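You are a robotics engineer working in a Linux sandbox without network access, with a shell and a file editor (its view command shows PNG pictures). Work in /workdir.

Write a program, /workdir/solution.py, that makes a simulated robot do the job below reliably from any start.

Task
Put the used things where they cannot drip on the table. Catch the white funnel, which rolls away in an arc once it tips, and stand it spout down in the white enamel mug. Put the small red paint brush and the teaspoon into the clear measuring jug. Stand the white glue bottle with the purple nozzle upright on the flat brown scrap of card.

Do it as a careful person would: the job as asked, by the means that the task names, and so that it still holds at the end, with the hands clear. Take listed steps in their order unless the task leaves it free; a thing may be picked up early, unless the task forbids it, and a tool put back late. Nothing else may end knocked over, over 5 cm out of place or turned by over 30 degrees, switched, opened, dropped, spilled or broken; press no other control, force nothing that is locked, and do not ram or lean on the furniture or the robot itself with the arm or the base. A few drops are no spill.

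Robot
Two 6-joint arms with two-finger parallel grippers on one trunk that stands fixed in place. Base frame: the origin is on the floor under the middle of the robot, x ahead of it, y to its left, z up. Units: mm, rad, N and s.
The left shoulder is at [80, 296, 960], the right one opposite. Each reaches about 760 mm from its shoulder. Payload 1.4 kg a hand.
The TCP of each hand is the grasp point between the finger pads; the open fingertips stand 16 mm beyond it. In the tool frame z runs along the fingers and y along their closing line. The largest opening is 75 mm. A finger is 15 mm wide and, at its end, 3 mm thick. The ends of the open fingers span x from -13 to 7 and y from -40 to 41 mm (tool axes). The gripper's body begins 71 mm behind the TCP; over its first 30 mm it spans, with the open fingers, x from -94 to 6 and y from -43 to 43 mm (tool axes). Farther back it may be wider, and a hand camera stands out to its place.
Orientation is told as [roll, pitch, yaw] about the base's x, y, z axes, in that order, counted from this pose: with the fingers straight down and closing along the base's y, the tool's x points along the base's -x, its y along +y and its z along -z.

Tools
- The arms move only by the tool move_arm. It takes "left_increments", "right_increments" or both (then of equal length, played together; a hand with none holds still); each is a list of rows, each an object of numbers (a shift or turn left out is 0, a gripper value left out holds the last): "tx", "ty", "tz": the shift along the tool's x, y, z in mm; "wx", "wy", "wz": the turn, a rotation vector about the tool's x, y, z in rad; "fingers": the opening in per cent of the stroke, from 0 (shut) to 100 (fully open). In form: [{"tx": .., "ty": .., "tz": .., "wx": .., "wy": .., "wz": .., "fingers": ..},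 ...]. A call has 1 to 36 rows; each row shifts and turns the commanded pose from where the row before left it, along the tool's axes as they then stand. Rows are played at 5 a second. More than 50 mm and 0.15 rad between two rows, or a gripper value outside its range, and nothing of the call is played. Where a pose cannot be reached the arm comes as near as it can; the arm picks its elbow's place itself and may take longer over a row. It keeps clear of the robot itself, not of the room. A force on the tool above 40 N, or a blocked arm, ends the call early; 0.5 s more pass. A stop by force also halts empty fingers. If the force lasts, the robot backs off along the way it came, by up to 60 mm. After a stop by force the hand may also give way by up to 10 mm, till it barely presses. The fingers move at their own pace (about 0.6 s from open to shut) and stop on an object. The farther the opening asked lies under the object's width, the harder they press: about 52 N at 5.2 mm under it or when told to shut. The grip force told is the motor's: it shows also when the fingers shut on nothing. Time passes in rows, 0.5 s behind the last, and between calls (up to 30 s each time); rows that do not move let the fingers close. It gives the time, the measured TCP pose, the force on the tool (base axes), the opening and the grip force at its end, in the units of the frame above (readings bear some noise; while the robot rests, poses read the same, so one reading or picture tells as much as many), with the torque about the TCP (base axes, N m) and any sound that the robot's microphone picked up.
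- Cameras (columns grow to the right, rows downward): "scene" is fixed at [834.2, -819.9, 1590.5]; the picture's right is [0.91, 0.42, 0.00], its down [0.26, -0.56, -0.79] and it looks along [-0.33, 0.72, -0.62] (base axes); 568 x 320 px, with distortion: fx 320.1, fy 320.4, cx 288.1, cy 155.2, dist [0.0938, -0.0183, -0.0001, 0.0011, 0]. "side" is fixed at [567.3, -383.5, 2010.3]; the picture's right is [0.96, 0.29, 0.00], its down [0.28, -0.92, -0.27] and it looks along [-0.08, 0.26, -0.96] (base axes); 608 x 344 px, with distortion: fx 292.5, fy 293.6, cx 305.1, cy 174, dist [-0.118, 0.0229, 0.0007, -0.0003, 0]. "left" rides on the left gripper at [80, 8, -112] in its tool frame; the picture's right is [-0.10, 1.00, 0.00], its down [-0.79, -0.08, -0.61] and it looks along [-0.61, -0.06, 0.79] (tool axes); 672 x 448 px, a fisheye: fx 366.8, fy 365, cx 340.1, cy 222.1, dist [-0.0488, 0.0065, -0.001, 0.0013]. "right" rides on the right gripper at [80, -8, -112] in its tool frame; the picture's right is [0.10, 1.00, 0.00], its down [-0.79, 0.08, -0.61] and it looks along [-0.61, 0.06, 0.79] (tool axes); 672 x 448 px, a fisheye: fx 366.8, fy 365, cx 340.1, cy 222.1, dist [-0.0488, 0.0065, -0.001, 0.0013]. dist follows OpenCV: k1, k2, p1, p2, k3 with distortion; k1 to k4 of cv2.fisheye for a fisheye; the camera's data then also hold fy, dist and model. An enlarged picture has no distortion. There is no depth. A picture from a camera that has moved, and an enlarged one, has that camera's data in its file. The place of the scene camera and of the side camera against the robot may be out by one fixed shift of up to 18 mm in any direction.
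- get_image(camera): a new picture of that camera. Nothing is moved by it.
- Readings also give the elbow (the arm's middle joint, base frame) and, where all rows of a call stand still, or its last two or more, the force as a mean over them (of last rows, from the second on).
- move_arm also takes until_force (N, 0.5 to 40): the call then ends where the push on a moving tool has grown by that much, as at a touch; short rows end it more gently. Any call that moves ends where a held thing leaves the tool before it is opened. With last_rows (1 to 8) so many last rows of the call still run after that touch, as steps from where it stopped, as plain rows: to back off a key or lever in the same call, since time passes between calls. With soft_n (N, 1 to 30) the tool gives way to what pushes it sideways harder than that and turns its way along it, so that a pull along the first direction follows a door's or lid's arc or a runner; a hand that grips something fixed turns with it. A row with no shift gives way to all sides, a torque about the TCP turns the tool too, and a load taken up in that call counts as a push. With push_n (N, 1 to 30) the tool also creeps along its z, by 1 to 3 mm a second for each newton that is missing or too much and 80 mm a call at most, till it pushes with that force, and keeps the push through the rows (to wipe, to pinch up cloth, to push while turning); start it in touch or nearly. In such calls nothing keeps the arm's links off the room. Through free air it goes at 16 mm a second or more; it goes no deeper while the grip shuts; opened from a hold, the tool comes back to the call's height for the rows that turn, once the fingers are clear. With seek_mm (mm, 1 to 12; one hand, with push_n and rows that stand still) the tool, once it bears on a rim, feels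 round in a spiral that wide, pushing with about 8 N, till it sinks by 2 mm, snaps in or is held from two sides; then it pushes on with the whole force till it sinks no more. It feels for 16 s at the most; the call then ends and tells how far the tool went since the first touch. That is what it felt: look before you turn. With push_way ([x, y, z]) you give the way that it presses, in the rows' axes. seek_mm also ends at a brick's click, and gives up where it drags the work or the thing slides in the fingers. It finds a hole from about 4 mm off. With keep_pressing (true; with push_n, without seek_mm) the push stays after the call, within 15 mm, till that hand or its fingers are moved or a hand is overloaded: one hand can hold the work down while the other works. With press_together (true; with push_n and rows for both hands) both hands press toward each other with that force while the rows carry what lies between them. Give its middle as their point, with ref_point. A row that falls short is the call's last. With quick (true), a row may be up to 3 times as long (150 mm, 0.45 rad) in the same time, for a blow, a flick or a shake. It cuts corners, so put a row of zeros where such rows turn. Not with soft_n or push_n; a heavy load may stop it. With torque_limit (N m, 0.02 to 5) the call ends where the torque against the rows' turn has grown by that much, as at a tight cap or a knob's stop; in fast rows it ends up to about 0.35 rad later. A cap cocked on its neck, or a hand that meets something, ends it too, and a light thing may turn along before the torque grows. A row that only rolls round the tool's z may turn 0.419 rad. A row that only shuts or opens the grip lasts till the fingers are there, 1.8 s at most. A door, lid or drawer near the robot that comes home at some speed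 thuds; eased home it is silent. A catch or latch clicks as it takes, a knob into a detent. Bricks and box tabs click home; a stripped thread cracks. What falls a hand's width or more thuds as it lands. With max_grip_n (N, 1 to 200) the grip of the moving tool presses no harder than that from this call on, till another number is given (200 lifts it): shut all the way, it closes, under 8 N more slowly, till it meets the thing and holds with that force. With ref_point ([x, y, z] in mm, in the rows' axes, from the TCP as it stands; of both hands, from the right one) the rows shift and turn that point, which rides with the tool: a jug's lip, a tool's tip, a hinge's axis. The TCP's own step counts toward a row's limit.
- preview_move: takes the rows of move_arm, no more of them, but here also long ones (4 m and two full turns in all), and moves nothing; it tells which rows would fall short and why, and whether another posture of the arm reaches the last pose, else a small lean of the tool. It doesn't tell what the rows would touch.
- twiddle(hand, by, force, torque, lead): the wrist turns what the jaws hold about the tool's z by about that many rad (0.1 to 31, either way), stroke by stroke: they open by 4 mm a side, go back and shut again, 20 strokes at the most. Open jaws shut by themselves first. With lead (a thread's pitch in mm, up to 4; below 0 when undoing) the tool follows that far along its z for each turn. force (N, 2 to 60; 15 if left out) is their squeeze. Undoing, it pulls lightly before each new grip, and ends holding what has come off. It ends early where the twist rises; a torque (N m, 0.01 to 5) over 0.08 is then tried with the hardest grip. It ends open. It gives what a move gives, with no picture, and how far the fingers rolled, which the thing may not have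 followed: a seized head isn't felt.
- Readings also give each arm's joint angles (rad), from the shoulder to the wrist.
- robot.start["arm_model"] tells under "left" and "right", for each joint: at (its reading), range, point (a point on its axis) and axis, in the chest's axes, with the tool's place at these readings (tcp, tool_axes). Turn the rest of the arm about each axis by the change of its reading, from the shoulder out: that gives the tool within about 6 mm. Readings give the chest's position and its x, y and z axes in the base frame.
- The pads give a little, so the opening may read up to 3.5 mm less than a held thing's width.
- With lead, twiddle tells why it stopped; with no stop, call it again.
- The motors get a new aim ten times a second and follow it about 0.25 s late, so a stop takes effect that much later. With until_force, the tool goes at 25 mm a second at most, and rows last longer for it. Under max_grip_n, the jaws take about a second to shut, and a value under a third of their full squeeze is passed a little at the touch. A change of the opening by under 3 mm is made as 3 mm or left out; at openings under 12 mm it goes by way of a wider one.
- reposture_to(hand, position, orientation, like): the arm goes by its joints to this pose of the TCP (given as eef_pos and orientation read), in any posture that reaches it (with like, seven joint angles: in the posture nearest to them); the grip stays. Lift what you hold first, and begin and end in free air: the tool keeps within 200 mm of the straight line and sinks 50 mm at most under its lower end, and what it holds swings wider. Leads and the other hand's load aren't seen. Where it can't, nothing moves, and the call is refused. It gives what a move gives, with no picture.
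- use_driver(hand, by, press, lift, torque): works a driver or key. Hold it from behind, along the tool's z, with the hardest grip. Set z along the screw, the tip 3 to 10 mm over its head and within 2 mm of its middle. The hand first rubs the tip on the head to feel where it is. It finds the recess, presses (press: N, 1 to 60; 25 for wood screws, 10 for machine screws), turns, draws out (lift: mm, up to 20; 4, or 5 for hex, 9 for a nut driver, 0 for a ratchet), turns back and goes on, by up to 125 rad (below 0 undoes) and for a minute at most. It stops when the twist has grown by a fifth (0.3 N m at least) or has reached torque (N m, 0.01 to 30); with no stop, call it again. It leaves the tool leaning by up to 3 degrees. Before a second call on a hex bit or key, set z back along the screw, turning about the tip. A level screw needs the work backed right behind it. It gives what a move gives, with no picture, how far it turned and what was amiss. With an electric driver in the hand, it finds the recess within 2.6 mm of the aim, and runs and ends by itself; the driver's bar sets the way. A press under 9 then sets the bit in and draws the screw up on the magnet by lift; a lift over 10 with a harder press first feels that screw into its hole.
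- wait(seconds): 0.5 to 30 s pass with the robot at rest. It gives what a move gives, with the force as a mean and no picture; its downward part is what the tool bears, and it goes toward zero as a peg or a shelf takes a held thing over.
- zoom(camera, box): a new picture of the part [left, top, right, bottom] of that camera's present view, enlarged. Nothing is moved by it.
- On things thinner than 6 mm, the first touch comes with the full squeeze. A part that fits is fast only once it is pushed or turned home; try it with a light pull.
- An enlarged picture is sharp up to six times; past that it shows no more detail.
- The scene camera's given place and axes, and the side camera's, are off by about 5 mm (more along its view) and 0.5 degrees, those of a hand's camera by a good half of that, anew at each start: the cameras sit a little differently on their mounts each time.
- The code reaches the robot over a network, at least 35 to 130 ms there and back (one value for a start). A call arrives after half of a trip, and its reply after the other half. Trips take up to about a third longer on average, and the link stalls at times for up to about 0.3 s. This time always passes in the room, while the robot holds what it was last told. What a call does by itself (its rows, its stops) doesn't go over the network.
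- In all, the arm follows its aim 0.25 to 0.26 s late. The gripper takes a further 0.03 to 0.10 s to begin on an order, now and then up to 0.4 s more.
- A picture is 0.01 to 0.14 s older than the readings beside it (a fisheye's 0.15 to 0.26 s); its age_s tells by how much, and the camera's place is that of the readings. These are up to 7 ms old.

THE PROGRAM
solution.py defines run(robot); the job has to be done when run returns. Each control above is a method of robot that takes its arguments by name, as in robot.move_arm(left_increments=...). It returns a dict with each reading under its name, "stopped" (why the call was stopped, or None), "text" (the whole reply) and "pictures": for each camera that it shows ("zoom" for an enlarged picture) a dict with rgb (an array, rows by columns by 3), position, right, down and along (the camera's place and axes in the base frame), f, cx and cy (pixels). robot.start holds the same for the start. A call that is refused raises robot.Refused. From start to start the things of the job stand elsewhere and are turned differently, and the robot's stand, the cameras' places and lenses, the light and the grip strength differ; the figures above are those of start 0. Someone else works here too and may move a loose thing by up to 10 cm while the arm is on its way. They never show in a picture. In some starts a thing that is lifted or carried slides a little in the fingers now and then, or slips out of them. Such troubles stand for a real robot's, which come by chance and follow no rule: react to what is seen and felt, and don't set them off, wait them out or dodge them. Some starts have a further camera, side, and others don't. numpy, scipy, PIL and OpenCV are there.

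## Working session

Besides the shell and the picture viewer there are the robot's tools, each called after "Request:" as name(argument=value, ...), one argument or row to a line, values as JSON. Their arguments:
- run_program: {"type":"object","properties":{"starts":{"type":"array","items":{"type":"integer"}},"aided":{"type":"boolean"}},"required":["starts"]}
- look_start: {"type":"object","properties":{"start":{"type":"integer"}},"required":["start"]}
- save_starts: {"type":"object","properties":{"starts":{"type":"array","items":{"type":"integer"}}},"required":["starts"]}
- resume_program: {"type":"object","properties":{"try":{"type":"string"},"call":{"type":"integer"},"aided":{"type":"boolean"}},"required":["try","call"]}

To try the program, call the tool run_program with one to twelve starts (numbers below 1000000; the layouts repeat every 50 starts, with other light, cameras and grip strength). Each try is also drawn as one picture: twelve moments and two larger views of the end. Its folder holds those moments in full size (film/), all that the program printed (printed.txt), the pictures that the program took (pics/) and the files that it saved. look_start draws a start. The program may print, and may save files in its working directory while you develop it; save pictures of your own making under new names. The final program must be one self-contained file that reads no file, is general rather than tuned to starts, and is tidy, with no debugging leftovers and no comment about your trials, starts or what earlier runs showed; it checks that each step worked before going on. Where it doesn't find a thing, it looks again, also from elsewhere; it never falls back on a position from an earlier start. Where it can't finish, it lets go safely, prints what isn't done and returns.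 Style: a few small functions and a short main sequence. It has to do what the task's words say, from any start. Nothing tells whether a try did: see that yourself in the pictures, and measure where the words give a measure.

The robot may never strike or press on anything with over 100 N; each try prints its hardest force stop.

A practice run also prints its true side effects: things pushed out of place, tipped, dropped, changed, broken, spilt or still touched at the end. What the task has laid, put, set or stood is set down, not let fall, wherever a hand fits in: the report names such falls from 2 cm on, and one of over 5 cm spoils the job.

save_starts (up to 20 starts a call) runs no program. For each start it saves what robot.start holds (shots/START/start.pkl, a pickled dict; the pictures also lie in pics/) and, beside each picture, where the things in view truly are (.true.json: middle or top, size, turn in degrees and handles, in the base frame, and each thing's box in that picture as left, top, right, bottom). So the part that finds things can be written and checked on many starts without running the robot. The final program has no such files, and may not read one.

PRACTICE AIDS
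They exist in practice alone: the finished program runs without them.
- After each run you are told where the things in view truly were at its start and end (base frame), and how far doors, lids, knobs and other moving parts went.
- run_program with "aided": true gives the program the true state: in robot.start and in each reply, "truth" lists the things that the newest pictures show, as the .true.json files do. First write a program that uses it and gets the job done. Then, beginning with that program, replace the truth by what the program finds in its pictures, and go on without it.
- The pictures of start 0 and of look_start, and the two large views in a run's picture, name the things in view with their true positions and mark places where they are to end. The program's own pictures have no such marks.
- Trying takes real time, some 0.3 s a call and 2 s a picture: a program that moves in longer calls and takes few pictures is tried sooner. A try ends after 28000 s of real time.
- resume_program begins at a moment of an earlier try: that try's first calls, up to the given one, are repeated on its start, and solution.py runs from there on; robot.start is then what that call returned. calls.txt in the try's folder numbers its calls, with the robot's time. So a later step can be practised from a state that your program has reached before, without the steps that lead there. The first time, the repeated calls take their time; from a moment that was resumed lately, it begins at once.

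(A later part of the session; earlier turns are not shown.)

```bash
cd /workdir; cat src/h_skills.py
```

```text
# ---------------------------------------------------------------- steps

# How far a held thing may be from where it was last seen, in tool axes: if it has kept still, and if it has slid.
STEADY, SLID = (2.5, 1.5, 2.5, 0.015, 0.025, 0.015), (7, 2, 7, 0.03, 0.15, 0.03)
PRESS = 5  # how far below the table the fingertips aim for the thin spoon
LEANS = {"funnel": [(-10, 0.3)], "brush": [(-36, 0.57), (-10, 0.42), (20, 0.22)], "spoon": [(-40, 0.72), (-5, 0.42)]}


def around(*poses):
    return np.vstack([pose[:3, 3] + 120 * BALL for pose in poses])


def own_view(arm, views):
    return next(view for view in views if view.camera == arm.hand)


def check_hold(cell, arm, views):
    """See that the thing is still held, and how it now sits between the fingers."""
    if not arm.holding():
        raise Trouble(f"the {arm.thing} is no longer held")
    if arm.thing == "bottle" and arm.width() < 37:  # it narrows upward, so the opening tells how far it has slid
        arm.hold = shift(z=max(np.interp(arm.width(), (27, 37), (129, 109)) - arm.hold[2, 3], 0)) @ arm.hold
    own = own_view(arm, views)
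    if not own.charted:
        sags = (0, 12, 24) if arm.thing == "bottle" else (0,)
        change = displacement(arm.thing, cell.where(arm.thing), charted(views), sags).pose
        arm.trim, own.pose = change @ arm.trim, change @ own.pose
    tool, views = arm.pose(), [view for view in views if view.charted or view is own]
    found = fit(arm.thing, tool @ inv(arm.hold), views, tool, STEADY)
    for pivot in (0, 0.15, -0.15, 0.4, -0.4, 0.7, -0.7):
        if found.match < SURE or not pivot:
            other = fit(arm.thing, tool @ turn("y", pivot) @ inv(arm.hold), views, tool, SLID)
            doubt = 0.06 + 0.2 * abs(pivot) + 0.4 * max(0.55 - other.match, 0)
            found = best([found, other._replace(match=other.match - doubt)])
    if found.match > 0.25:
        arm.hold = inv(found.pose) @ tool


def sight(cell, arm, name):
    """Where a thing is that the arm is about to take. If the chart can't trim the arm, the thing does."""
    views, giver = cell.look(around(cell.where(name))), cell.other(arm)
    if giver.thing:
        check_hold(cell, giver, views)
    seen, own = giver.thing or cell.locate(name, views), own_view(arm, views)
    found = displacement(name, cell.where(name), [own])
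    if not seen and not found.match:
        raise Trouble(f"the {name} is not to be seen")
    if not own.charted:
        arm.trim = inv(found.pose) @ arm.trim
    return cell.where(name)


def take(cell, job):
    """Approach the thing in two stages with a look after each, and close the fingers on it."""
    arm, planned = job.arm, cell.where(job.name) @ job.hold
    arm.fingers(job.grip.opening)
    cell.travel(arm, inverse(arm.hand, planned @ BACK))
    arm.grip = job.grip
    for short, within in ((22, 4), (6, 2)):
        pose = sight(cell, arm, job.name)
        tool = above_table(pose @ job.hold)
        if gap(tool, planned) > 15:
            raise Trouble(f"the {job.name} has moved")
        arm.reach(tool @ shift(z=-short), 50, within, 2)
    arm.reach(shift(z=-PRESS * (job.name == "spoon")) @ tool, 30, 2)
    arm.fingers(0)
    if not job.grip.width[0] < arm.width() < job.grip.width[1]:
        raise Trouble(f"the fingers missed the {job.name}")
    hold = inv(pose) @ arm.pose()
    arm.thing, arm.hold = job.name, hold @ shift(y=(inv(hold) @ job.hold)[1, 3])


def rake(cell, name):
    """Draw a flat thing nearer that lies where no grip gets at it."""
    arm = cell.arms["left" if middle(name, cell.things[name])[1] > 0 else "right"]
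    tool, end = plan_rake(cell, arm, name)
    arm.fingers(0)
    cell.travel(arm, inverse(arm.hand, LIFT @ tool))
    arm.grip = SHUT
    sight(cell, arm, name)
    arm.reach(tool, 40)
    for pose in between(tool, end, np.array([0.3, 0.6, 1])):
        arm.nudge(pose, 40)
    let_go(arm)


def pick_up(cell, name):
    try:
        job = choose(cell, name)
    except Trouble:
        if HOME[name] == "jug":
            rake(cell, name)
        raise
    take(cell, job)
    job.arm.reach(LIFT @ job.arm.pose())


def check_way(cell, job, pose):
    """Look at the held thing and its goal. Returns the tool pose that now brings it to a pose in the goal's frame."""
    views = cell.look(around(job.arm.pose(), frame(cell, job.goal) @ job.down))
    check_hold(cell, job.arm, views)
    if job.goal.base:
        load = apply(cell.where(job.name), SPARSE[job.name])
        for view in views:
            view.hide(load, np.full(len(load), 8.0))
        cell.locate(job.goal.base, views)
    return frame(cell, job.goal) @ pose @ job.arm.hold


def carry(cell, name, to_table=False):
    """Bring the held thing above its next goal, anew whenever the goal or the hold turns out to have changed."""
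    arm = cell.holder(name)
    check_hold(cell, arm, cell.look(around(arm.pose())))
    for _ in range(4):
        job = choose(cell, name, to_table)
        planned = frame(cell, job.goal) @ job.above @ job.hold
        cell.travel(arm, inverse(arm.hand, planned))
        arm.reach(planned)
        if gap(check_way(cell, job, job.above), planned) < 12:
            return job
    raise Trouble(f"the {name} does not keep still")


def let_go(arm):
    """Open the fingers, lift them off whatever they may touch, and draw back along them."""
    grip, arm.grip, arm.thing = arm.grip, None, None
    arm.fingers(grip.opening)
    lifted = shift(z=8) @ arm.pose()
    arm.slide(arm.solve(lifted))
    arm.slide(arm.solve(lifted @ BACK))


def set_down(cell, job):
    """Lower the thing, rest its weight and let go. Outside the deep jug there is a last look just before it lands."""
    arm, hover, tool = job.arm, job.arm.aimed_joints(), frame(cell, job.goal) @ job.down @ job.arm.hold
    try:
        above = frame(cell, job.goal) @ job.above @ arm.hold
        arm.reach(above)
        arm.reach(between(tool, above, 20 / job.goal.rise))
        if job.goal.base != "jug":
            planned, tool = tool, check_way(cell, job, job.down)
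            if gap(tool, planned) > 25:
                raise Trouble(f"the {job.name} or its goal has moved")
    except Trouble:
        arm.slide(hover)
        if job.goal.base == "jug":
            give_up(cell, job.name)
        raise
    arm.nudge(shift(z=6) @ tool, 30)
    arm.nudge(tool, 30)
    if job.goal.base != "jug":
        arm.slide(arm.solve(shift(z=-3) @ tool), 30)
    cell.things[job.name] = landed(job.name, frame(cell, job.goal) @ job.down)
    let_go(arm)
    cell.park(arm)


def hand_over(cell, giver):
    """The other arm takes the offered funnel by its rim."""
    job = plan(cell, cell.other(giver), giver.thing, RIM, GOALS[giver.thing])
    if job.merit == -np.inf:
        raise Trouble(f"no way to hand the {job.name} over")
    take(cell, job)
    let_go(giver)
    cell.park(giver)


def in_place(cell, name, lost=False):
    """Whether a thing that has left the hand is seen in its place. If not, it is looked for on the table."""
    home = cell.things[HOME[name]]
    views = charted(cell.survey() if lost else cell.look(around(home)))
    if name == "bottle":
        if not cell.locate(name, views):
            return False
        foot = (RESTS["card"][0][0] @ inv(home) @ cell.things[name])[:2, 3]
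        return upright(cell.things[name]) and (abs(foot) < (45, 28)).all()
    poses = [home @ turn("z", azimuth) @ stood(x, 0, 5, 0, lean, 0)
             for azimuth in np.arange(12) * np.pi / 6 for x, lean in LEANS[name]]
    found = best(fit(name, pose, views, pose @ shift(z=80), (9, 9, 4, 0.12, 0.12, 0.4)) for pose in poses)
    if found.match < SURE:
        stray = cell.seek(name, views if lost else charted(cell.look()))
        if stray.match > max(found.match, SEEN if lost else SURE):
            cell.things[name] = stray.pose
            return False
    if found.match > 0.2:
        cell.things[name] = found.pose
        return True
    return False


def free_hands(cell):
    """Open and park the hands that hold nothing, and look for what has slipped out of them."""
    for arm in cell.arms.values():
        if arm.thing:
            arm.fingers(0)
        if not arm.holding():
            name = arm.thing
            over_home = name and norm(cell.where(name)[:2, 3] - cell.things[HOME[name]][:2, 3]) < 120
            cell.things.pop(name, None)
            if arm.grip:
                let_go(arm)
            cell.park(arm)
            if over_home and in_place(cell, name, lost=True):
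                cell.done.add(name)


def update(cell, name):
    """Find the things again: from where the arms are parked, else from all sides."""
    def enough(views, radius):
        return needed <= {thing for thing in cell.loose() if cell.locate(thing, views, radius)}

    needed = {name, HOME[name]}
    if not (needed <= set(cell.things) and enough(cell.look(), NEARBY) or enough(cell.survey(), FAR)):
        raise Trouble(f"the {name} or the {HOME[name]} is not to be seen")


def deliver(cell, name):
    """One go at a thing: to its place, into the other hand, or to where it is easier to take."""
    free_hands(cell)
    if name in cell.done:
        return
    if not cell.holder(name):
        update(cell, name)
        pick_up(cell, name)
    job = carry(cell, name)
    if not job.goal.rise:
        return hand_over(cell, job.arm)
    set_down(cell, job)
    if job.goal is not GOALS[name]:
        cell.laid[name].append(middle(name, cell.things[name]))
    elif in_place(cell, name):
        cell.done.add(name)


def give_up(cell, name):
    """Lay a thing that can't be delivered as it is held on a free part of the table."""
    free_hands(cell)
    if cell.holder(name):
        set_down(cell, carry(cell, name, to_table=True))


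def put_down(cell, name):
    """As the last resort, lower a thing straight down and let go."""
    arm = cell.holder(name)
    if arm:
        cell.things[name] = landed(name, cell.where(name))
        try:
            arm.slide(arm.solve(cell.things[name] @ arm.hold), 40)
        finally:
            let_go(arm)
    free_hands(cell)


def attempt(step, cell, *arguments):
    """Do a step; if it goes wrong, tell why and leave it to the next one to look afresh."""
    try:
        step(cell, *arguments)
    except (Trouble, cell.robot.Refused) as trouble:
        print(step.__name__, *arguments, "-", trouble)


def run(robot):
    cell = Cell(robot)
    attempt(Cell.raise_arms, cell)
    for name in HOME:
        for step in [deliver] * 14 + [give_up] * 2 + [put_down]:
            if name not in cell.done:
                attempt(step, cell, name)
    for name in HOME:
        if name not in cell.done:
            print(f"Not done: the {name} is not in its place.")
```

```bash
cd /workdir; cat src/e_cell.py; cat dev/hooks.py
```

```text
# ---------------------------------------------------------------- the work cell

PARKED = np.array([-0.25, -0.75, 1.85, 1.2, 0, 0])  # joint angles of the right arm; the left mirrors them
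SURVEY = np.array([[0.67, 0.15, 1.27, 1.41, -0.45, -1.88], [-0.24, 0.49, 0.72, 1.4, 0.34, -1.83],
                   [0.37, 0.1, 1.1, 1.44, -0.12, 0.38], [-0.19, 0.21, 1.33, 0.93, 0.41, 1.87],
                   [-0.56, 0.52, 0.93, 1.09, 0.67, 1.85]])
UNSEEN = np.vstack([lattice((330, 660), (-700, 700), (1055, 1055), 20), lattice((660, 660), (-700, 700), (1055, 1260), 20)])
WORK_AREA = lattice((340, 800), (-620, 560), (TABLE, TABLE + 140), 35)
NEARBY = 135  # how far around its last place a thing is looked for at first
HOME = {"funnel": "mug", "brush": "jug", "spoon": "jug", "bottle": "card"}


def mirrored(hand, q):
    return q * np.where([True, False, False, False, True, True], -SIDE[hand], 1)


def charted(views):
    return [view for view in views if view.charted]


class Cell:
    """The arms, the cameras and what is known about the things on the table."""

    def __init__(self, robot):
        self.robot = robot
        self.arms = {hand: Arm(robot, hand) for hand in SIDE}
        self.fixed = {name: picture_pose(robot.start["pictures"][name])
                      for name in ("side", "scene") if name in robot.start["pictures"]}
        self.chart, self.built, self.fixtures = None, None, UNSEEN
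        self.things, self.first_seen, self.done, self.laid = {}, {}, set(), {name: [] for name in HOME}

    def other(self, arm):
        return self.arms["left" if arm.hand == "right" else "right"]

    def holder(self, name):
        return next((arm for arm in self.arms.values() if arm.thing == name), None)

    def where(self, name):
        arm = self.holder(name)
        return arm.pose() @ inv(arm.hold) if arm else self.things[name]

    def cloud(self, arm, carried=None):
        """Obstacle points for an arm: as things are, or as they will be once it carries a thing alone."""
        other = self.other(arm)
        centres, radii = other.balls(mirrored(other.hand, PARKED) if carried else None)
        skin = (centres[:, None] + radii[:, None, None] * BALL).reshape(-1, 3)
        things = np.vstack([self.fixtures] + [apply(self.where(name), SHAPES[name])
                                              for name in self.things if name not in (carried, arm.thing, "card")])
        floors = [norm(things - self.things[name][:3, 3]) < 50 for name in ("mug", "jug") if name in self.things]
        return np.vstack([things[~(np.any(floors, 0) & (things[:, 2] < TABLE + 8) & (carried is not None))], skin])

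    def travel(self, arm, goal):
        for q in Space(arm, self.cloud(arm)).route(goal):
            arm.swing(q)

    def park(self, arm):
        if abs(arm.joints() - mirrored(arm.hand, PARKED)).max() > 0.2:
            self.travel(arm, mirrored(arm.hand, PARKED))

    def masked(self, view):
        for arm in self.arms.values():
            centres, radii = arm.balls()
            if view.camera == arm.hand:
                own = hand_balls(arm.width())
                own = own[own[:, 2] > -100]
                view.hide(apply(view.pose @ inv(arm.mount), own[:, :3]), own[:, 3] + 2.5)
            else:
                view.hide(centres, radii + 7)
        return view

    def hand_view(self, arm):
        """A new view from a hand. If it fits the chart, it trims the arm's pose."""
        arm.reply = self.robot.wait(seconds=0.5)
        plain = forward(arm.hand, arm.joints()) @ arm.mount
        view = View(self.robot.get_image(camera=arm.hand)["pictures"][arm.hand], arm.hand, plain)
        view.joints = arm.read_joints()
        self.masked(view)
        view.charted = self.chart is not None and register([view], self.chart, (5, 0.015), 600)
        if view.charted:
            arm.trim = view.pose @ inv(plain)
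        view.pose = arm.trim @ plain
        return view

    def fixed_views(self, points):
        """Enlarged pictures from the fixed cameras that together show the points."""
        views = []
        for name, pose in self.fixed.items():
            picture = self.robot.start["pictures"][name]
            full, local = np.array(picture["rgb"].shape[1::-1]), apply(inv(pose), points)
            pixels = cv2.projectPoints(local, np.zeros(3), np.zeros(3), lens_matrix(picture),
                                       np.array(picture.get("dist", np.zeros(5)), float))[0][:, 0]
            pixels = pixels[((pixels > 0) & (pixels < full)).all(1) & (norm(local[:, :2]) < 1.4 * local[:, 2])]
            if not len(pixels):
                continue
            size = full / np.clip(np.median(norm(local)) / picture["f"] / 1.15, 1.5, 5)
            low, span = pixels.min(0), np.ptp(pixels, axis=0) + 1
            counts = np.ceil(span / size / 0.97)
            for tile in np.unique((pixels - low) // (span / counts), axis=0):
                corner = np.clip(low + (tile + 0.5) * span / counts - size / 2, 0, full - size)
                zoom = self.robot.zoom(camera=name, box=np.r_[corner, corner + size].tolist())["pictures"]["zoom"]
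                views.append(self.masked(View(zoom, name, pose)))
        return views

    def look(self, points=WORK_AREA):
        return [self.hand_view(arm) for arm in self.arms.values()] + self.fixed_views(points)

    def raise_arms(self):
        for arm in self.arms.values():
            pose = arm.pose()
            arm.slide(arm.solve(shift(z=max(1015 - pose[2, 3], 0)) @ pose), 150)
            arm.swing(np.r_[arm.joints()[0], PARKED[1:]])
            arm.swing(mirrored(arm.hand, PARKED))

    def tour(self):
        """Hand views from all over the table."""
        views = []
        for arm in self.arms.values():
            for q in SURVEY:
                self.travel(arm, mirrored(arm.hand, q))
                views.append(self.hand_view(arm))
            self.park(arm)
        return views

    def calibrate(self, fixed, views):
        """Bring all cameras and both arms into agreement on the wood grain, as one fixed camera sees it."""
        main, *others = self.fixed
        for doubt, tries in (((10, 0.05), 4000), ((3, 0.008), 200), (None, 0)):
            self.chart = grain_map([view for view in fixed if view.camera == main])[0]
            if not tries:
                break
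            sightings = [view for view in views if register([view], self.chart, doubt, tries)]
            if any(sum(view.camera == hand for view in sightings) < 2 for hand in SIDE):
                raise Trouble("the hand cameras could not be calibrated")
            self.fixed[main] = calibrate(self.arms, sightings, self.fixed[main], (doubt[0], 0.008 if tries > 200 else 0.002))
            for view in fixed + views:
                arm = self.arms.get(view.camera)
                view.pose = forward(arm.hand, view.joints + arm.offset) @ arm.mount if arm else self.fixed[view.camera]
        for view in views:
            view.charted = register([view], self.chart, (3, 0.008), 200)
        for name in others:
            tiles = [view for view in fixed if view.camera == name]
            if tiles and register(tiles, self.chart, (8, 0.01), 600):
                self.fixed[name] = tiles[0].pose

    def survey(self):
        """Views of the table from all sides. The first ones calibrate and show what is built up on it."""
        fixed, views = self.fixed_views(WORK_AREA), self.tour()
        if self.built is None:
            self.calibrate(fixed, views)
            self.built = built_up(fixed + views)
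            rows, columns = np.nonzero((self.built > cv2.erode(self.built.astype(np.uint8), disc(15)))[::6, ::6])
            self.fixtures = np.vstack([cells_to_points(6 * rows, 6 * columns, TABLE + z) for z in range(0, 370, 10)])
            block = self.seek("block", charted(fixed + views))
            self.things.update({"block": block.pose} if block.match > SURE else {})
        return fixed + views

    def loose(self):
        """The things that are still to be moved or to take something up."""
        return [name for name in PARTS if any(name in job for job in HOME.items() if job[0] not in self.done)]

    def free_cells(self, name, centre, radius):
        """Where on the table, within a circle, the middle of a thing could be."""
        taken = self.built.astype(np.uint8)
        for other in set(self.things) - {name, "card"}:
            points = apply(self.where(other), SHAPES[other])
            cells = (points[points[:, 2] < TABLE + 40, 1::-1] - [AREA[2], AREA[0]]) / CELL
            if len(cells):
                cv2.fillConvexPoly(taken, cv2.convexHull(cells.astype(np.int32)), 1)
        taken[:20] = taken[-40:] = taken[:, :40] = taken[:, -20:] = 1
        near = norm((cells_to_points(*np.indices(taken.shape), 0) - centre)[..., :2]) < radius
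        return near & (cv2.dilate(taken, disc(17)) == 0)

    def seek(self, name, views, centre=0, radius=FAR):
        """The best fit of a thing on the table. What looked the same when it was first seen elsewhere doesn't count."""
        place, before = self.first_seen.get(name, (0, []))
        fits = [found for found in search(name, views, self.free_cells(name, centre, radius))
                if norm(middle(name, found.pose) - place) < 40 or found.match > match(name, found.pose, before) + 0.07]
        return best(fits + [Fit(0.0, shift())])

    def locate(self, name, views, radius=NEARBY):
        """Whether a thing is seen on the table: where it was, else around there. What stands in it moves along."""
        old, views = self.things.get(name), charted(views)
        if old is None:
            found = self.seek(name, views)
        else:
            found = fit_resting(name, old, views)
            if found.match < SURE:
                other = self.seek(name, views, middle(name, old), radius)
                found = other if other.match > max(found.match, SEEN) + 0.07 else found
            if upright(found.pose) and name != "bottle" and gap(found.pose, old) > 8:
                found = settle(name, found.pose, views)
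        if found.match > SEEN:
            self.things[name] = found.pose
            self.first_seen.setdefault(name, (middle(name, found.pose), views))
            for content in self.done:
                if HOME[content] == name:
                    self.things[content] = found.pose @ inv(old) @ self.things[content]
        return found.match > SEEN

# ================= development hooks (not part of the final program)
import pickle as _pk, time as _tm, traceback as _tb
_LOGF=open('log.txt','w'); _N=[0]; _CELL=[None]; _TRUTH={}; _T0=_tm.time()
_NAMES={'funnel':'funnel','mug':'enamel mug','jug':'measuring jug','bottle':'glue bottle','brush':'paint brush','spoon':'teaspoon','card':'scrap card'}
def _fmt(x):
    if isinstance(x,np.ndarray): return '['+' '.join('%.1f'%v if abs(v)<100 else '%.0f'%v for v in x.ravel())+']'
    if isinstance(x,float): return '%.2f'%x
    return str(x)
def LOG(*a):
    c=_CELL[0]; t=max(x.reply['t'] for x in c.arms.values()) if c else 0
    print('%4.0f %4.0f'%(t,_tm.time()-_T0),*map(_fmt,a),file=_LOGF,flush=True)
def _centre(name,pose):
    p=SHAPES[name]; return apply(pose,((p.min(0)+p.max(0))/2)[None])[0]
def _vs(name,pose):
    t=_TRUTH.get(_NAMES[name])
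    if not t: return ''
    return 'err '+_fmt(_centre(name,pose)-np.array(t['centre']))+' true tilt %s yaw %s low %.0f'%(t['tilt'],t['yaw'],t['foot_top_z'][0]-880)
class _Robot:
    def __init__(s,r): s._r=r; s.start=r.start; s.Refused=r.Refused
    def __getattr__(s,k):
        f=getattr(s._r,k)
        def g(**kw):
            r=f(**kw); t=r.get('truth') if k in('zoom','get_image') else None
            if t: _TRUTH.update({x['name']:x for x in (t['things'] if isinstance(t,dict) else t)})
            if k=='move_arm':
                for key in r:
                    if 'sound' in key or 'heard' in key: LOG('   SOUND',key,r[key])
            return r
        return g
def _dump(views,tag):
    c=_CELL[0]; _N[0]+=1
    vs=[{**{k:v for k,v in x.__dict__.items() if k not in('cues','rgb','clear')},'jpg':cv2.imencode('.jpg',x.rgb,[1,96,cv2.IMWRITE_JPEG_SAMPLING_FACTOR,cv2.IMWRITE_JPEG_SAMPLING_FACTOR_444])[1],'png':cv2.imencode('.png',np.clip(x.clear,0,FAR).astype(np.uint16))[1]} for x in views]
    _pk.dump(dict(tag=tag,views=vs,truth=dict(_TRUTH),things=dict(c.things),done=set(c.done),built=None if c.built is None else np.packbits(c.built),arms={h:dict(pose=a.pose(),joints=a.joints(),offset=a.offset,mount=a.mount,thing=a.thing,hold=a.hold,width=a.width()) for h,a in c.arms.items()}),open('look%03d.pkl'%_N[0],'wb'))
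def _wrap(owner,key,after=None,before=None):
    f=getattr(owner,key) if isinstance(owner,type) else owner[key]
    def g(*a,**k):
        m=before(*a,**k) if before else None
        try: r=f(*a,**k)
        except Trouble as e:
            if not getattr(e,'told',0): LOG('!! TROUBLE in',key,':',e); e.told=1
            raise
        if after: after(m,r,*a,**k)
        return r
    if isinstance(owner,type): setattr(owner,key,g)
    else: owner[key]=g
_G=globals()
_wrap(Cell,'__init__',lambda m,r,c,robot:_CELL.__setitem__(0,c))
def _a_look(m,r,c,*a):
    tag=[f.name for f in _tb.extract_stack() if f.name not in('g','_a_look','<lambda>')][-2:]
    _dump(r,tag); LOG('  look',_N[0],*tag,len(r),*[('%s %s'%(h[0],_fmt(x.pose()[:3,3]-forward(h,x.joints())[:3,3])) if v.charted else h[0]+' --') for (h,x),v in zip(c.arms.items(),r)])
_wrap(Cell,'look',_a_look,lambda *a:_TRUTH.clear())
def _a_built(m,r,c): _dump(r,['survey']); LOG('survey dumped',_N[0],len(r),'uncharted',len(r)-len(charted(r)))
_wrap(Cell,'survey',_a_built)
_LAST=[]
_wrap(_G,'fit_resting',lambda m,r,*a:_LAST.append(r))
def _b_loc(c,n,v,*a): _LAST.clear(); return c.things.get(n)
def _a_loc(old,r,c,n,v,*a):
    if not r: return LOG('   locate',n,'UNSEEN',*[float(f.match) for f in _LAST[:1]],'best %.2f'%max(f.match for f in _LAST))
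    ms=[f.match for f in _LAST if f.pose is c.things[n]]; far=[f.match for f in _LAST if norm(middle(n,f.pose)-middle(n,c.things[n]))>25]
    LOG('   locate',n,float(ms[0]),'first %.2f false %.2f'%(_LAST[0].match,max(far,default=0)) if len(_LAST)>1 else '','moved %.1f'%norm(middle(n,old)-middle(n,c.things[n])) if old is not None else middle(n,c.things[n]),_vs(n,c.things[n]))
_wrap(Cell,'locate',_a_loc,_b_loc)
_FITS=[]
_wrap(_G,'fit',lambda m,r,*a,**k:_FITS.append(r))
def _b_hold(c,a,v): _FITS.clear(); return a.hold
def _a_hold(old,r,c,a,v):
    d=to_six(inv(a.hold)@old); LOG('   hold',a.thing,'w',float(a.width()),'m',' '.join('%.2f'%f.match for f in _FITS),'change',d[:3],np.degrees(d[3:]),_vs(a.thing,c.where(a.thing)),'est tilt %.0f'%np.degrees(np.arccos(np.clip(c.where(a.thing)[2,2],-1,1))))
_wrap(_G,'check_hold',_a_hold,_b_hold)
_wrap(_G,'displacement',lambda m,r,n,p,v,*x:(LOG('   displ',*[x.camera for x in v][:3],float(_FITS[-2].match),float(_FITS[-1].match),r.pose[:3,3]),_FITS.clear()))
def _a_plan(m,r,c,*a):
    if r.merit>-np.inf: LOG(' plan',r.name,r.arm.hand,r.grip.make.__name__,r.goal.base or r.goal.rise,float(r.merit),'tool z',(c.where(r.name)@r.hold)[:3,2],(frame(c,r.goal)@r.down@r.hold)[:3,2],'down',(frame(c,r.goal)@r.down)[:3,3],(frame(c,r.goal)@r.down)[:3,2])
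_wrap(_G,'plan',_a_plan)
_wrap(Arm,'reach',lambda m,r,a,goal,*x:LOG('    reach',a.hand[0],goal[:3,3]-a.pose()[:3,3],'gap %.1f'%gap(goal,a.pose()),'bias',np.degrees(a.aimed_joints()-a.joints())))
_wrap(Arm,'fingers',lambda m,r,a,o:LOG('    fingers',a.hand[0],o,float(a.width())))
_wrap(Arm,'send'); _wrap(Space,'route',lambda m,r,*a:LOG('    route',len(r)))
for _k in ('rake','take','pick_up','give_up','put_down','carry','set_down','hand_over','let_go','deliver','choose'):
    _wrap(_G,_k,None,lambda *a,_k=_k,**k:LOG(_k.upper(),*[x for x in a if isinstance(x,str)],*[(x.arm.hand,x.grip.make.__name__,x.goal.base) for x in a if isinstance(x,Plan)]))
def _a_in(m,r,c,n,*x,**k): LOG('IN_PLACE',n,r,'unknown') if n not in c.things else LOG('IN_PLACE',n,r,'best %.2f'%max([f.match for f in _FITS if f.pose is c.things[n]] or [0]),_vs(n,c.things[n]),'est tilt %.0f'%np.degrees(np.arccos(np.clip(c.things[n][2,2],-1,1))))
_wrap(_G,'in_place',_a_in,lambda *a,**k:_FITS.clear())
_run=run
import os as _os, json as _js
_TEST=_js.load(open('/workdir/dev/test.json')).get(_os.getcwd().split('start')[-1],{}) if _os.path.exists('/workdir/dev/test.json') else {}
_send=Arm.send
def _ENDX(a,rows):
    p=a.command
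    for r in rows: p=p@from_six([r.get(k,0) for k in ('tx','ty','tz','wx','wy','wz')])
    return p[0,3]
def _drop_send(a,rows):
    d=_TEST.get('drop')
    if d and a.thing==d[0] and a.grip.make.__name__==d[1] and len(rows)>8 and 'carry' in [f.name for f in _tb.extract_stack()] and (len(d)<4 or _ENDX(a,rows)>d[3]):
        _TEST.pop('drop'); k=int(len(rows)*d[2]); _send(a,rows[:k]+[{'fingers':70}]); LOG('FORCED DROP at',a.pose()[:3,3])
        a.command=read_pose(a.reply,a.hand); raise Trouble('forced drop')
    return _send(a,rows)
Arm.send=_drop_send
def run(robot):
    LOG(str(_TEST))
    if _TEST.get('only'):
        for n in list(HOME):
            if n not in _TEST['only']: HOME.pop(n)
    if 'left' not in robot.start.get('pictures',{}):
        robot.start['pictures']={}
        for c in ('left','right','scene','side'):
            try: robot.start['pictures'].update(robot.get_image(camera=c)['pictures'])
            except robot.Refused: pass
    if _TEST.get('noside'): robot.start['pictures'].pop('side',None)
    try: _run(_Robot(robot))
    except BaseException: LOG(_tb.format_exc()); raise
    import resource; LOG('END rss MB',resource.getrusage(0).ru_maxrss//1024)
```

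```bash
cd /workdir; cat runs/034_start6117/printed.txt; sed -n 485,640p runs/034_start6117/calls.txt | cut -c1-220
```

```text
deliver brush - the brush has moved
deliver brush - the fingers missed the brush
deliver brush - the right arm stopped: stopped in row 7 (right hand): the held thing left the tool; the commanded pose is now the measured one
deliver bottle - the left arm stopped: stopped in row 13 (left hand): the force on the tool passed its limit at 40 N (the readings are from after the stop); the commanded pose is now the measured one
deliver bottle - the left arm stopped: stopped in row 3 (left hand): the arm was blocked; the commanded pose is now the measured one
deliver bottle - the left arm stopped: stopped in row 4 (left hand): the force on the tool passed its limit at 40 N (the readings are from after the stop); the commanded pose is now the measured one
deliver bottle - the left arm stopped: stopped in row 3 (left hand): the arm was blocked; the commanded pose is now the measured one
deliver bottle - the left arm stopped: stopped in row 24 (left hand): the force on the tool passed its limit at 40 N (the readings are from after the stop); the commanded pose is now the measured one
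deliver bottle - the left arm stopped: stopped in row 4 (left hand): the force on the tool passed its limit at 40 N (the readings are from after the stop); the commanded pose is now the measured one
deliver bottle - the left arm stopped: stopped in row 26 (left hand): the force on the tool passed its limit at 40 N (the readings are from after the stop); the commanded pose is now the measured one
deliver bottle - the left arm stopped: stopped in row 3 (left hand): the arm was blocked; the commanded pose is now the measured one
deliver bottle - the left arm stopped: stopped in row 2 (left hand): the force on the tool passed its limit at 40 N (the readings are from after the stop); the commanded pose is now the measured one
deliver bottle - the left arm stopped: stopped in row 3 (left hand): the arm was blocked; the commanded pose is now the measured one
deliver bottle - the left arm stopped: stopped in row 3 (left hand): the arm was blocked; the commanded pose is now the measured one
deliver bottle - the left arm stopped: stopped in row 3 (left hand): the force on the tool passed its limit at 40 N (the readings are from after the stop); the commanded pose is now the measured one
deliver bottle - the left arm stopped: stopped in row 3 (left hand): the arm was blocked; the commanded pose is now the measured one
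deliver bottle - the left arm stopped: stopped in row 17 (left hand): the force on the tool passed its limit at 40 N (the readings are from after the stop); the commanded pose is now the measured one
give_up bottle - the left arm stopped: stopped in row 15 (left hand): the arm was blocked; the commanded pose is now the measured one
Not done: the bottle is not in its place.
485 569.2 s zoom
486 569.3 s zoom
487 574.3 s move_arm
488 577.9 s move_arm
489 579.0 s move_arm
490 580.1 s wait
491 580.1 s get_image
492 581.3 s wait
493 581.4 s get_image
494 581.5 s zoom
495 581.6 s zoom
496 581.7 s zoom
497 583.2 s move_arm
498 584.3 s move_arm
499 586.1 s move_arm
500 588.5 s move_arm
501 590.2 s move_arm
502 591.6 s move_arm
503 592.7 s move_arm
504 593.7 s move_arm
505 594.8 s move_arm
506 596.8 s move_arm
507 601.2 s move_arm
508 602.3 s wait
509 602.3 s get_image
510 603.5 s wait
511 603.6 s get_image
512 603.8 s zoom
513 603.9 s zoom
514 605.4 s wait
515 605.5 s get_image
516 606.7 s wait
517 606.7 s get_image
518 606.9 s zoom
519 607.0 s zoom
520 607.1 s zoom
521 607.1 s zoom
522 607.2 s zoom
523 607.3 s zoom
524 607.3 s zoom
525 607.4 s zoom
526 607.5 s zoom
527 607.5 s zoom
528 607.6 s zoom
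529 607.7 s zoom
530 614.8 s wait
531 614.9 s get_image
532 616.1 s wait
533 616.2 s get_image
534 616.4 s zoom
535 616.5 s zoom
536 616.5 s zoom
537 616.6 s zoom
538 616.7 s zoom
539 616.7 s zoom
540 616.8 s zoom
541 616.9 s zoom
542 617.0 s zoom
543 617.0 s zoom
544 617.1 s zoom
545 617.2 s zoom
546 622.4 s move_arm
547 626.8 s move_arm
548 627.8 s wait
549 627.9 s get_image
550 629.0 s wait
551 629.1 s get_image
552 629.3 s zoom
553 629.4 s zoom
554 631.2 s move_arm
555 632.4 s move_arm
556 633.4 s wait
557 633.5 s get_image
558 634.7 s wait
559 634.7 s get_image
560 635.0 s zoom
561 635.0 s zoom
562 636.5 s move_arm
563 637.6 s move_arm
564 638.8 s move_arm
565 639.8 s move_arm
566 641.7 s move_arm
567 643.1 s move_arm
568 644.1 s wait
569 644.2 s get_image
570 645.4 s wait
571 645.4 s get_image
572 645.7 s zoom
573 645.7 s zoom
574 651.0 s move_arm
575 654.2 s move_arm
576 655.5 s move_arm
577 656.5 s wait
578 656.8 s get_image
579 657.9 s wait
580 658.0 s get_image
581 658.2 s zoom
582 658.2 s zoom
583 661.8 s move_arm
584 664.0 s move_arm
585 664.7 s move_arm
586 665.8 s wait
587 665.8 s get_image
588 667.0 s wait
589 667.0 s get_image
590 667.2 s zoom
591 667.3 s zoom
592 670.0 s move_arm
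593 671.6 s move_arm
594 672.4 s move_arm
595 673.5 s wait
596 673.5 s get_image
597 674.7 s wait
598 674.7 s get_image
599 674.9 s zoom
600 675.0 s zoom
601 677.6 s move_arm
602 678.9 s move_arm
603 680.0 s wait
604 680.0 s get_image
605 681.2 s wait
606 681.3 s get_image
607 681.5 s zoom
608 681.5 s zoom
609 683.2 s move_arm
610 684.5 s move_arm
611 685.7 s move_arm
612 686.5 s move_arm
613 687.5 s wait
614 687.6 s get_image
615 688.7 s wait
616 688.8 s get_image
617 689.0 s zoom
618 689.1 s zoom
619 691.8 s move_arm
620 693.5 s move_arm
621 694.3 s move_arm
622 695.3 s wait
623 695.4 s get_image
624 696.5 s wait
625 696.6 s get_image
626 696.8 s zoom
627 696.9 s zoom
628 699.6 s move_arm
629 700.7 s move_arm
630 701.8 s wait
631 701.9 s get_image
632 703.0 s wait
633 703.1 s get_image
634 703.3 s zoom
635 703.4 s zoom
636 703.4 s zoom
637 709.1 s move_arm
638 710.9 s move_arm
639 711.6 s move_arm
640 712.7 s wait
```

```bash
cd /workdir; ls runs/034_start6117 | head -30; ls runs/034_start6117/pics | wc -l; ls runs/034_start6117/pics | sed -n 300,330p; ls runs/034_start6117/film; grep -n -i "trouble" runs/019_start17/log.txt runs/022_start128/log.txt | cut -c1-200 | head -40
```

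```text
calls.txt
film
film.png
pics
printed.txt
solution.py
818
324_left.png
327_left.json
327_left.png
331_left.json
331_left.png
334_left.json
334_left.png
337_left.json
337_left.png
342_right.json
342_right.png
345_right.json
345_right.png
348_right.json
348_right.png
351_right.json
351_right.png
355_right.json
355_right.png
361_left.json
361_left.png
363_right.json
363_right.png
364_zoom.json
364_zoom.png
365_zoom.json
365_zoom.png
368_left.json
368_left.png
370_right.json
370_right.png
00_0s.png
01_25s.png
02_65s.png
03_118s.png
04_148s.png
05_213s.png
06_270s.png
07_379s.png
08_472s.png
09_583s.png
10_803s.png
11_883s.png
runs/019_start17/log.txt:111: 246 1275 !! TROUBLE in take : the brush has moved
runs/019_start17/log.txt:272: 511 1569 !! TROUBLE in send : the left arm stopped: stopped in row 16 (left hand): the arm was blocked; the commanded pose is now the measured one
runs/019_start17/log.txt:285: 523 1584 !! TROUBLE in send : the left arm stopped: stopped in row 10 (left hand): the force on the tool passed its limit at 40 N (the readings are from after the stop); 
runs/019_start17/log.txt:298: 534 1598 !! TROUBLE in send : the left arm stopped: stopped in row 3 (left hand): the force on the tool passed its limit at 40 N (the readings are from after the stop); t
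runs/019_start17/log.txt:305: 538 1602 !! TROUBLE in send : the left arm stopped: stopped in row 2 (left hand): the force on the tool passed its limit at 40 N (the readings are from after the stop); t
runs/019_start17/log.txt:312: 544 1608 !! TROUBLE in send : the left arm stopped: stopped in row 3 (left hand): the arm was blocked; the commanded pose is now the measured one
runs/019_start17/log.txt:325: 552 1618 !! TROUBLE in send : the left arm stopped: stopped in row 2 (left hand): the force on the tool passed its limit at 40 N (the readings are from after the stop); t
runs/019_start17/log.txt:326: 555 1620 !! TROUBLE in send : the left arm stopped: stopped in row 6 (left hand): the arm was blocked; the commanded pose is now the measured one
runs/019_start17/log.txt:339: 566 1630 !! TROUBLE in send : the left arm stopped: stopped in row 14 (left hand): the force on the tool passed its limit at 40 N (the readings are from after the stop); 
runs/019_start17/log.txt:341: 570 1633 !! TROUBLE in send : the left arm stopped: stopped in row 1 (left hand): the arm was blocked; the commanded pose is now the measured one
runs/019_start17/log.txt:354: 580 1642 !! TROUBLE in send : the left arm stopped: stopped in row 3 (left hand): the arm was blocked; the commanded pose is now the measured one
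runs/019_start17/log.txt:356: 583 1645 !! TROUBLE in send : the left arm stopped: stopped in row 1 (left hand): the arm was blocked; the commanded pose is now the measured one
runs/019_start17/log.txt:363: 591 1651 !! TROUBLE in send : the left arm stopped: stopped in row 23 (left hand): the arm was blocked; the commanded pose is now the measured one
runs/022_start128/log.txt:32: 122  284 !! TROUBLE in take : the funnel has moved
runs/022_start128/log.txt:276: 540  673 !! TROUBLE in send : the left arm stopped: stopped in row 8 (left hand): the arm was blocked; the commanded pose is now the measured one
runs/022_start128/log.txt:278: 541  674 !! TROUBLE in send : the left arm stopped: stopped in row 1 (left hand): the arm was blocked; the commanded pose is now the measured one
runs/022_start128/log.txt:285: 546  679 !! TROUBLE in send : the left arm stopped: stopped in row 3 (left hand): the arm was blocked; the commanded pose is now the measured one
runs/022_start128/log.txt:292: 551  685 !! TROUBLE in send : the left arm stopped: stopped in row 3 (left hand): the arm was blocked; the commanded pose is now the measured one
```

```bash
cd /workdir; sed -n 236,330p runs/019_start17/log.txt | cut -c1-230; echo ------; sed -n 250,300p runs/022_start128/log.txt | cut -c1-230
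```

```text
 450 1485 LET_GO
 451 1486     fingers r 32 32.50
 453 1487     route 1
 460 1494   look 33 deliver in_place 4 l [0.2 -2.1 -2.4] r [-4.8 0.3 3.1]
 463 1504   look 34 deliver in_place 18 l [-0.0 -2.1 -2.2] r [-4.7 -0.2 3.2]
 463 1516 IN_PLACE spoon True best 0.35 err [6.9 13.1 0.4] true tilt 58 yaw 159.0 low -4 est tilt 39
 463 1516 DELIVER bottle
 473 1529   look 35 deliver update 18 l [0.1 -2.1 -2.3] r [-4.3 -0.1 3.3]
 473 1529    locate bottle 0.61  moved 0.0 err [-9.4 7.3 0.5] true tilt 0 yaw -62.0 low 0
 473 1529    locate card 0.60  moved 0.0 err [-2.6 16.8 1.4] true tilt 0 yaw -90.0 low 0
 473 1529 PICK_UP bottle
 473 1529 CHOOSE bottle
 473 1531  plan bottle left by_body card 23.15 tool z [0.4 -0.8 -0.4] [0.9 -0.1 -0.4] down [726 92.6 883] [0.0 0.0 1.0]
 473 1532  plan bottle left by_cap card 25.97 tool z [0.8 0.6 -0.2] [1.0 0.2 -0.2] down [726 107 883] [0.0 0.0 1.0]
 473 1534  plan bottle right by_cap card 17.62 tool z [0.5 0.8 0.0] [0.9 0.5 0.0] down [719 85.8 883] [0.0 0.0 1.0]
 473 1534 TAKE ('left', 'by_cap', 'card')
 480 1536     fingers l 70 70.30
 480 1536     route 1
 485 1542   look 36 take sight 4 l -- r [-4.0 -0.4 2.2]
 485 1542    locate bottle 0.60  moved 1.7 err [-8.5 5.8 0.5] true tilt 0 yaw -62.0 low 0
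 485 1542    displ left 0.52 0.57 [-10.6 1.9 5.3]
 487 1542     reach l [0.1 0.5 -1.6] gap 1.7 bias [0.4 0.6 0.7 -1.6 -0.4 0.8]
 489 1550   look 37 take sight 4 l -- r [-4.5 0.3 2.8]
 489 1550    locate bottle 0.64  moved 0.0 err [-8.6 5.8 0.5] true tilt 0 yaw -62.0 low 0
 489 1550    displ left 0.53 0.51 [3.3 3.2 0.9]
 494 1551     reach l [-1.5 1.0 -2.2] gap 2.9 bias [0.2 0.6 -0.1 -0.3 0.4 0.1]
 495 1552     reach l [1.8 -0.4 -0.7] gap 2.0 bias [0.3 1.0 -0.2 -0.5 -0.1 0.0]
 496 1553     fingers l 0 28.00
 500 1555     reach l [1.1 1.3 2.1] gap 2.7 bias [0.3 -0.8 -1.0 -3.8 0.5 0.0]
 502 1560   look 38 deliver pick_up 4 l -- r [-5.1 -0.0 3.2]
 502 1560    displ right side scene 0.56 0.00 [-0.3 -0.1 -0.1]
 502 1560    hold bottle w 28.00 m 0.52 0.51 change [-0.1 0.6 0.4] [0.3 -0.1 -0.3] err [-7.1 4.4 2.3] true tilt 1 yaw -62.0 low 45 est tilt 1
 502 1560 CARRY bottle
 502 1560 CHOOSE bottle
 502 1562  plan bottle left by_cap card 32.00 tool z [0.8 0.6 -0.2] [1.0 0.2 -0.2] down [726 107 883] [0.0 0.0 1.0]
 502 1562     route 2
 511 1569 !! TROUBLE in send : the left arm stopped: stopped in row 16 (left hand): the arm was blocked; the commanded pose is now the measured one
 511 1569 DELIVER bottle
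 512 1570     fingers l 0 28.00
 512 1570 CARRY bottle
 512 1570 CHOOSE bottle
 512 1572  plan bottle left by_cap card 32.00 tool z [1.0 0.2 -0.2] [1.0 0.2 -0.2] down [726 107 883] [0.0 0.0 1.0]
 512 1572     route 1
 517 1576     reach l [1.9 -2.4 -12.6] gap 13.0 bias [0.1 0.9 -0.8 0.6 0.5 0.2]
 519 1582   look 39 carry check_way 4 l -- r [-4.2 -0.2 2.7]
 519 1582    displ right side scene 0.42 0.23 [-2.2 1.2 -9.5]
 519 1582    hold bottle w 28.00 m 0.40 0.40 0.40 0.41 0.37 0.39 0.16 0.12 change [0.9 0.4 0.2] [0.1 -0.1 -0.0] err [0.5 14.3 1.0] true tilt 0 yaw -86.0 low 64 est tilt 1
 519 1582    locate card 0.54  moved 0.7 err [-2.6 17.5 1.4] true tilt 0 yaw -90.0 low 0
 519 1582 SET_DOWN ('left', 'by_cap', 'card')
 523 1584 !! TROUBLE in send : the left arm stopped: stopped in row 10 (left hand): the force on the tool passed its limit at 40 N (the readings are from after the stop); the commanded pose is now the measured one
 525 1586 DELIVER bottle
 525 1586     fingers l 0 27.90
 525 1586 CARRY bottle
 525 1586 CHOOSE bottle
 525 1589  plan bottle left by_cap card 32.00 tool z [1.0 0.2 -0.2] [1.0 0.2 -0.2] down [726 107 883] [0.0 0.0 1.0]
 525 1589     route 1
 529 1592     reach l [-0.6 -0.1 -1.7] gap 1.8 bias [0.1 3.3 -4.7 3.4 -0.2 -0.5]
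 531 1596   look 40 carry check_way 4 l -- r [-4.5 -0.7 3.3]
 531 1596    displ right side scene 0.43 0.22 [-4.9 3.2 -7.1]
 531 1597    hold bottle w 27.90 m 0.43 0.44 0.44 0.45 0.43 0.44 0.19 0.13 change [-0.1 -0.0 -0.2] [0.1 0.0 0.1] err [0.2 12.9 3.8] true tilt 1 yaw -86.0 low 52 est tilt 0
 531 1597    locate card 0.52  moved 0.0 err [-2.6 17.5 1.4] true tilt 0 yaw -90.0 low 0
 531 1597 SET_DOWN ('left', 'by_cap', 'card')
 534 1598 !! TROUBLE in send : the left arm stopped: stopped in row 3 (left hand): the force on the tool passed its limit at 40 N (the readings are from after the stop); the commanded pose is now the measured one
 535 1598 DELIVER bottle
 536 1599     fingers l 0 27.90
 536 1599 CARRY bottle
 536 1599 CHOOSE bottle
 536 1600  plan bottle left by_cap card 31.98 tool z [1.0 0.2 -0.2] [1.0 0.2 -0.2] down [726 108 883] [0.0 0.0 1.0]
 536 1600     route 1
 538 1602 !! TROUBLE in send : the left arm stopped: stopped in row 2 (left hand): the force on the tool passed its limit at 40 N (the readings are from after the stop); the commanded pose is now the measured one
 538 1602 DELIVER bottle
 538 1602     fingers l 0 27.90
 538 1602 CARRY bottle
 538 1602 CHOOSE bottle
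 538 1604  plan bottle left by_cap card 31.99 tool z [0.9 0.2 -0.3] [1.0 -0.0 -0.2] down [726 107 883] [0.0 0.0 1.0]
 538 1604     route 1
 544 1608 !! TROUBLE in send : the left arm stopped: stopped in row 3 (left hand): the arm was blocked; the commanded pose is now the measured one
 544 1608 DELIVER bottle
 545 1608     fingers l 0 27.90
 545 1608 CARRY bottle
 545 1608 CHOOSE bottle
 545 1610  plan bottle left by_cap card 31.99 tool z [1.0 -0.0 -0.2] [1.0 0.2 -0.2] down [726 107 883] [0.0 0.0 1.0]
 545 1610     route 1
 548 1613     reach l [0.1 -0.1 -2.6] gap 2.6 bias [-0.2 1.1 -1.7 1.6 0.8 -0.8]
 551 1617   look 41 carry check_way 4 l -- r [-4.7 -0.2 3.0]
 551 1617    displ right side scene 0.45 0.22 [-5.6 5.2 -8.7]
 551 1617    hold bottle w 27.90 m 0.47 0.47 0.48 0.47 0.46 0.45 0.43 0.40 change [0.7 0.3 -0.4] [0.2 -0.4 0.0] err [-1.8 14.3 1.5] true tilt 3 yaw -86.0 low 39 est tilt 2
 551 1617    locate card 0.53  moved 0.3 err [-2.5 17.2 1.4] true tilt 0 yaw -90.0 low 0
 551 1617 SET_DOWN ('left', 'by_cap', 'card')
 552 1618 !! TROUBLE in send : the left arm stopped: stopped in row 2 (left hand): the force on the tool passed its limit at 40 N (the readings are from after the stop); the commanded pose is now the measured one
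 555 1620 !! TROUBLE in send : the left arm stopped: stopped in row 6 (left hand): the arm was blocked; the commanded pose is now the measured one
 555 1620 DELIVER bottle
 556 1620     fingers l 0 27.90
 556 1620 CARRY bottle
 556 1620 CHOOSE bottle
------
 496  634 PICK_UP bottle
 496  634 CHOOSE bottle
 496  638  plan bottle left by_cap card 16.50 tool z [0.9 -0.4 -0.1] [1.0 -0.1 -0.1] down [731 50.3 883] [-0.0 0.0 1.0]
 496  641  plan bottle right by_body card 11.73 tool z [0.3 0.9 -0.2] [0.9 0.5 -0.2] down [722 29.8 883] [-0.0 0.0 1.0]
 496  646  plan bottle right by_cap card 12.34 tool z [0.3 1.0 0.0] [0.9 0.4 0.0] down [731 26.3 883] [-0.0 0.0 1.0]
 496  646 TAKE ('left', 'by_cap', 'card')
 509  649     fingers l 70 69.60
 509  649     route 1
 514  653   look 35 take sight 4 l -- r [-2.8 0.9 1.0]
 514  653    locate bottle 0.64  moved 2.9 err [-2.9 9.0 0.5] true tilt 0 yaw -100.0 low 0
 514  653    displ left 0.41 0.44 [-16.9 4.5 9.8]
 517  654     reach l [-0.8 0.6 -0.0] gap 1.0 bias [-0.2 0.3 -0.5 -0.5 0.4 -0.4]
 520  657   look 36 take sight 4 l -- r [-2.8 1.0 1.3]
 520  658    locate bottle 0.63  moved 0.0 err [-2.9 9.0 0.5] true tilt 0 yaw -100.0 low 0
 520  658    displ left 0.48 0.50 [-3.8 0.6 0.8]
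 522  658     reach l [1.0 -1.1 0.2] gap 1.5 bias [-0.5 0.6 -0.5 -0.9 0.6 -0.5]
 523  659     reach l [-0.9 1.0 -0.7] gap 1.5 bias [-0.3 0.4 -0.6 -0.3 0.4 -0.1]
 524  659     fingers l 0 28.40
 528  661     reach l [0.8 0.4 2.7] gap 2.8 bias [0.1 -1.0 -1.4 -3.5 -0.3 0.1]
 530  665   look 37 deliver pick_up 4 l -- r [-2.7 0.4 0.9]
 530  665    displ right side scene 0.59 0.43 [-2.6 0.1 0.4]
 530  665    hold bottle w 28.40 m 0.53 0.54 change [1.4 1.0 0.1] [-0.0 0.0 -0.4] err [-2.5 8.5 0.3] true tilt 2 yaw -100.0 low 46 est tilt 1
 530  665 CARRY bottle
 530  665 CHOOSE bottle
 530  668  plan bottle left by_cap card 31.68 tool z [0.9 -0.4 -0.1] [1.0 -0.1 -0.1] down [731 50.3 883] [-0.0 0.0 1.0]
 530  668     route 2
 540  673 !! TROUBLE in send : the left arm stopped: stopped in row 8 (left hand): the arm was blocked; the commanded pose is now the measured one
 540  673 DELIVER bottle
 541  674 !! TROUBLE in send : the left arm stopped: stopped in row 1 (left hand): the arm was blocked; the commanded pose is now the measured one
 541  674 DELIVER bottle
 542  674     fingers l 0 28.40
 542  674 CARRY bottle
 542  674 CHOOSE bottle
 542  677  plan bottle left by_cap card 31.67 tool z [1.0 -0.1 -0.2] [1.0 -0.1 -0.1] down [731 50.2 883] [-0.0 0.0 1.0]
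 542  677     route 1
 546  679 !! TROUBLE in send : the left arm stopped: stopped in row 3 (left hand): the arm was blocked; the commanded pose is now the measured one
 546  679 DELIVER bottle
 547  679     fingers l 0 28.40
 547  679 CARRY bottle
 547  679 CHOOSE bottle
 547  683  plan bottle left by_cap card 31.68 tool z [1.0 -0.1 -0.2] [1.0 -0.1 -0.1] down [731 50.3 883] [-0.0 0.0 1.0]
 547  683     route 1
 551  685 !! TROUBLE in send : the left arm stopped: stopped in row 3 (left hand): the arm was blocked; the commanded pose is now the measured one
 551  685 DELIVER bottle
 552  686     fingers l 0 28.40
 552  686 CARRY bottle
 552  686 CHOOSE bottle
 552  688  plan bottle left by_cap card 31.68 tool z [1.0 -0.1 -0.2] [1.0 -0.1 -0.1] down [731 50.3 883] [-0.0 0.0 1.0]
 552  688     route 1
 557  691     reach l [-0.6 0.3 3.6] gap 3.7 bias [-0.0 -0.7 -2.1 0.0 0.1 0.1]
 559  696   look 38 carry check_way 5 l -- r [-2.7 0.6 0.9]
```

View /workdir/runs/034_start6117/film/10_803s.png

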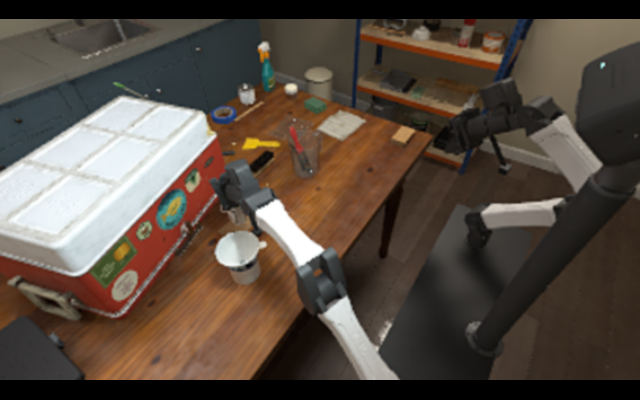

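```bash
cd /workdir; cp solution.py /tmp/solution_034.py; cat > solution.py <<'E'
import numpy as np
def run(robot):
    print(robot.start['text'])
    for c in ('scene','left'):
        robot.get_image(camera=c)
    r=robot.wait(seconds=1); print(r['text'])
E
sed -n 560,600p runs/034_start6117/calls.txt | grep move_arm
```

```text
562 636.5 s move_arm
563 637.6 s move_arm
564 638.8 s move_arm
565 639.8 s move_arm
566 641.7 s move_arm
567 643.1 s move_arm
574 651.0 s move_arm
575 654.2 s move_arm
576 655.5 s move_arm
583 661.8 s move_arm
584 664.0 s move_arm
585 664.7 s move_arm
592 670.0 s move_arm
593 671.6 s move_arm
594 672.4 s move_arm
```

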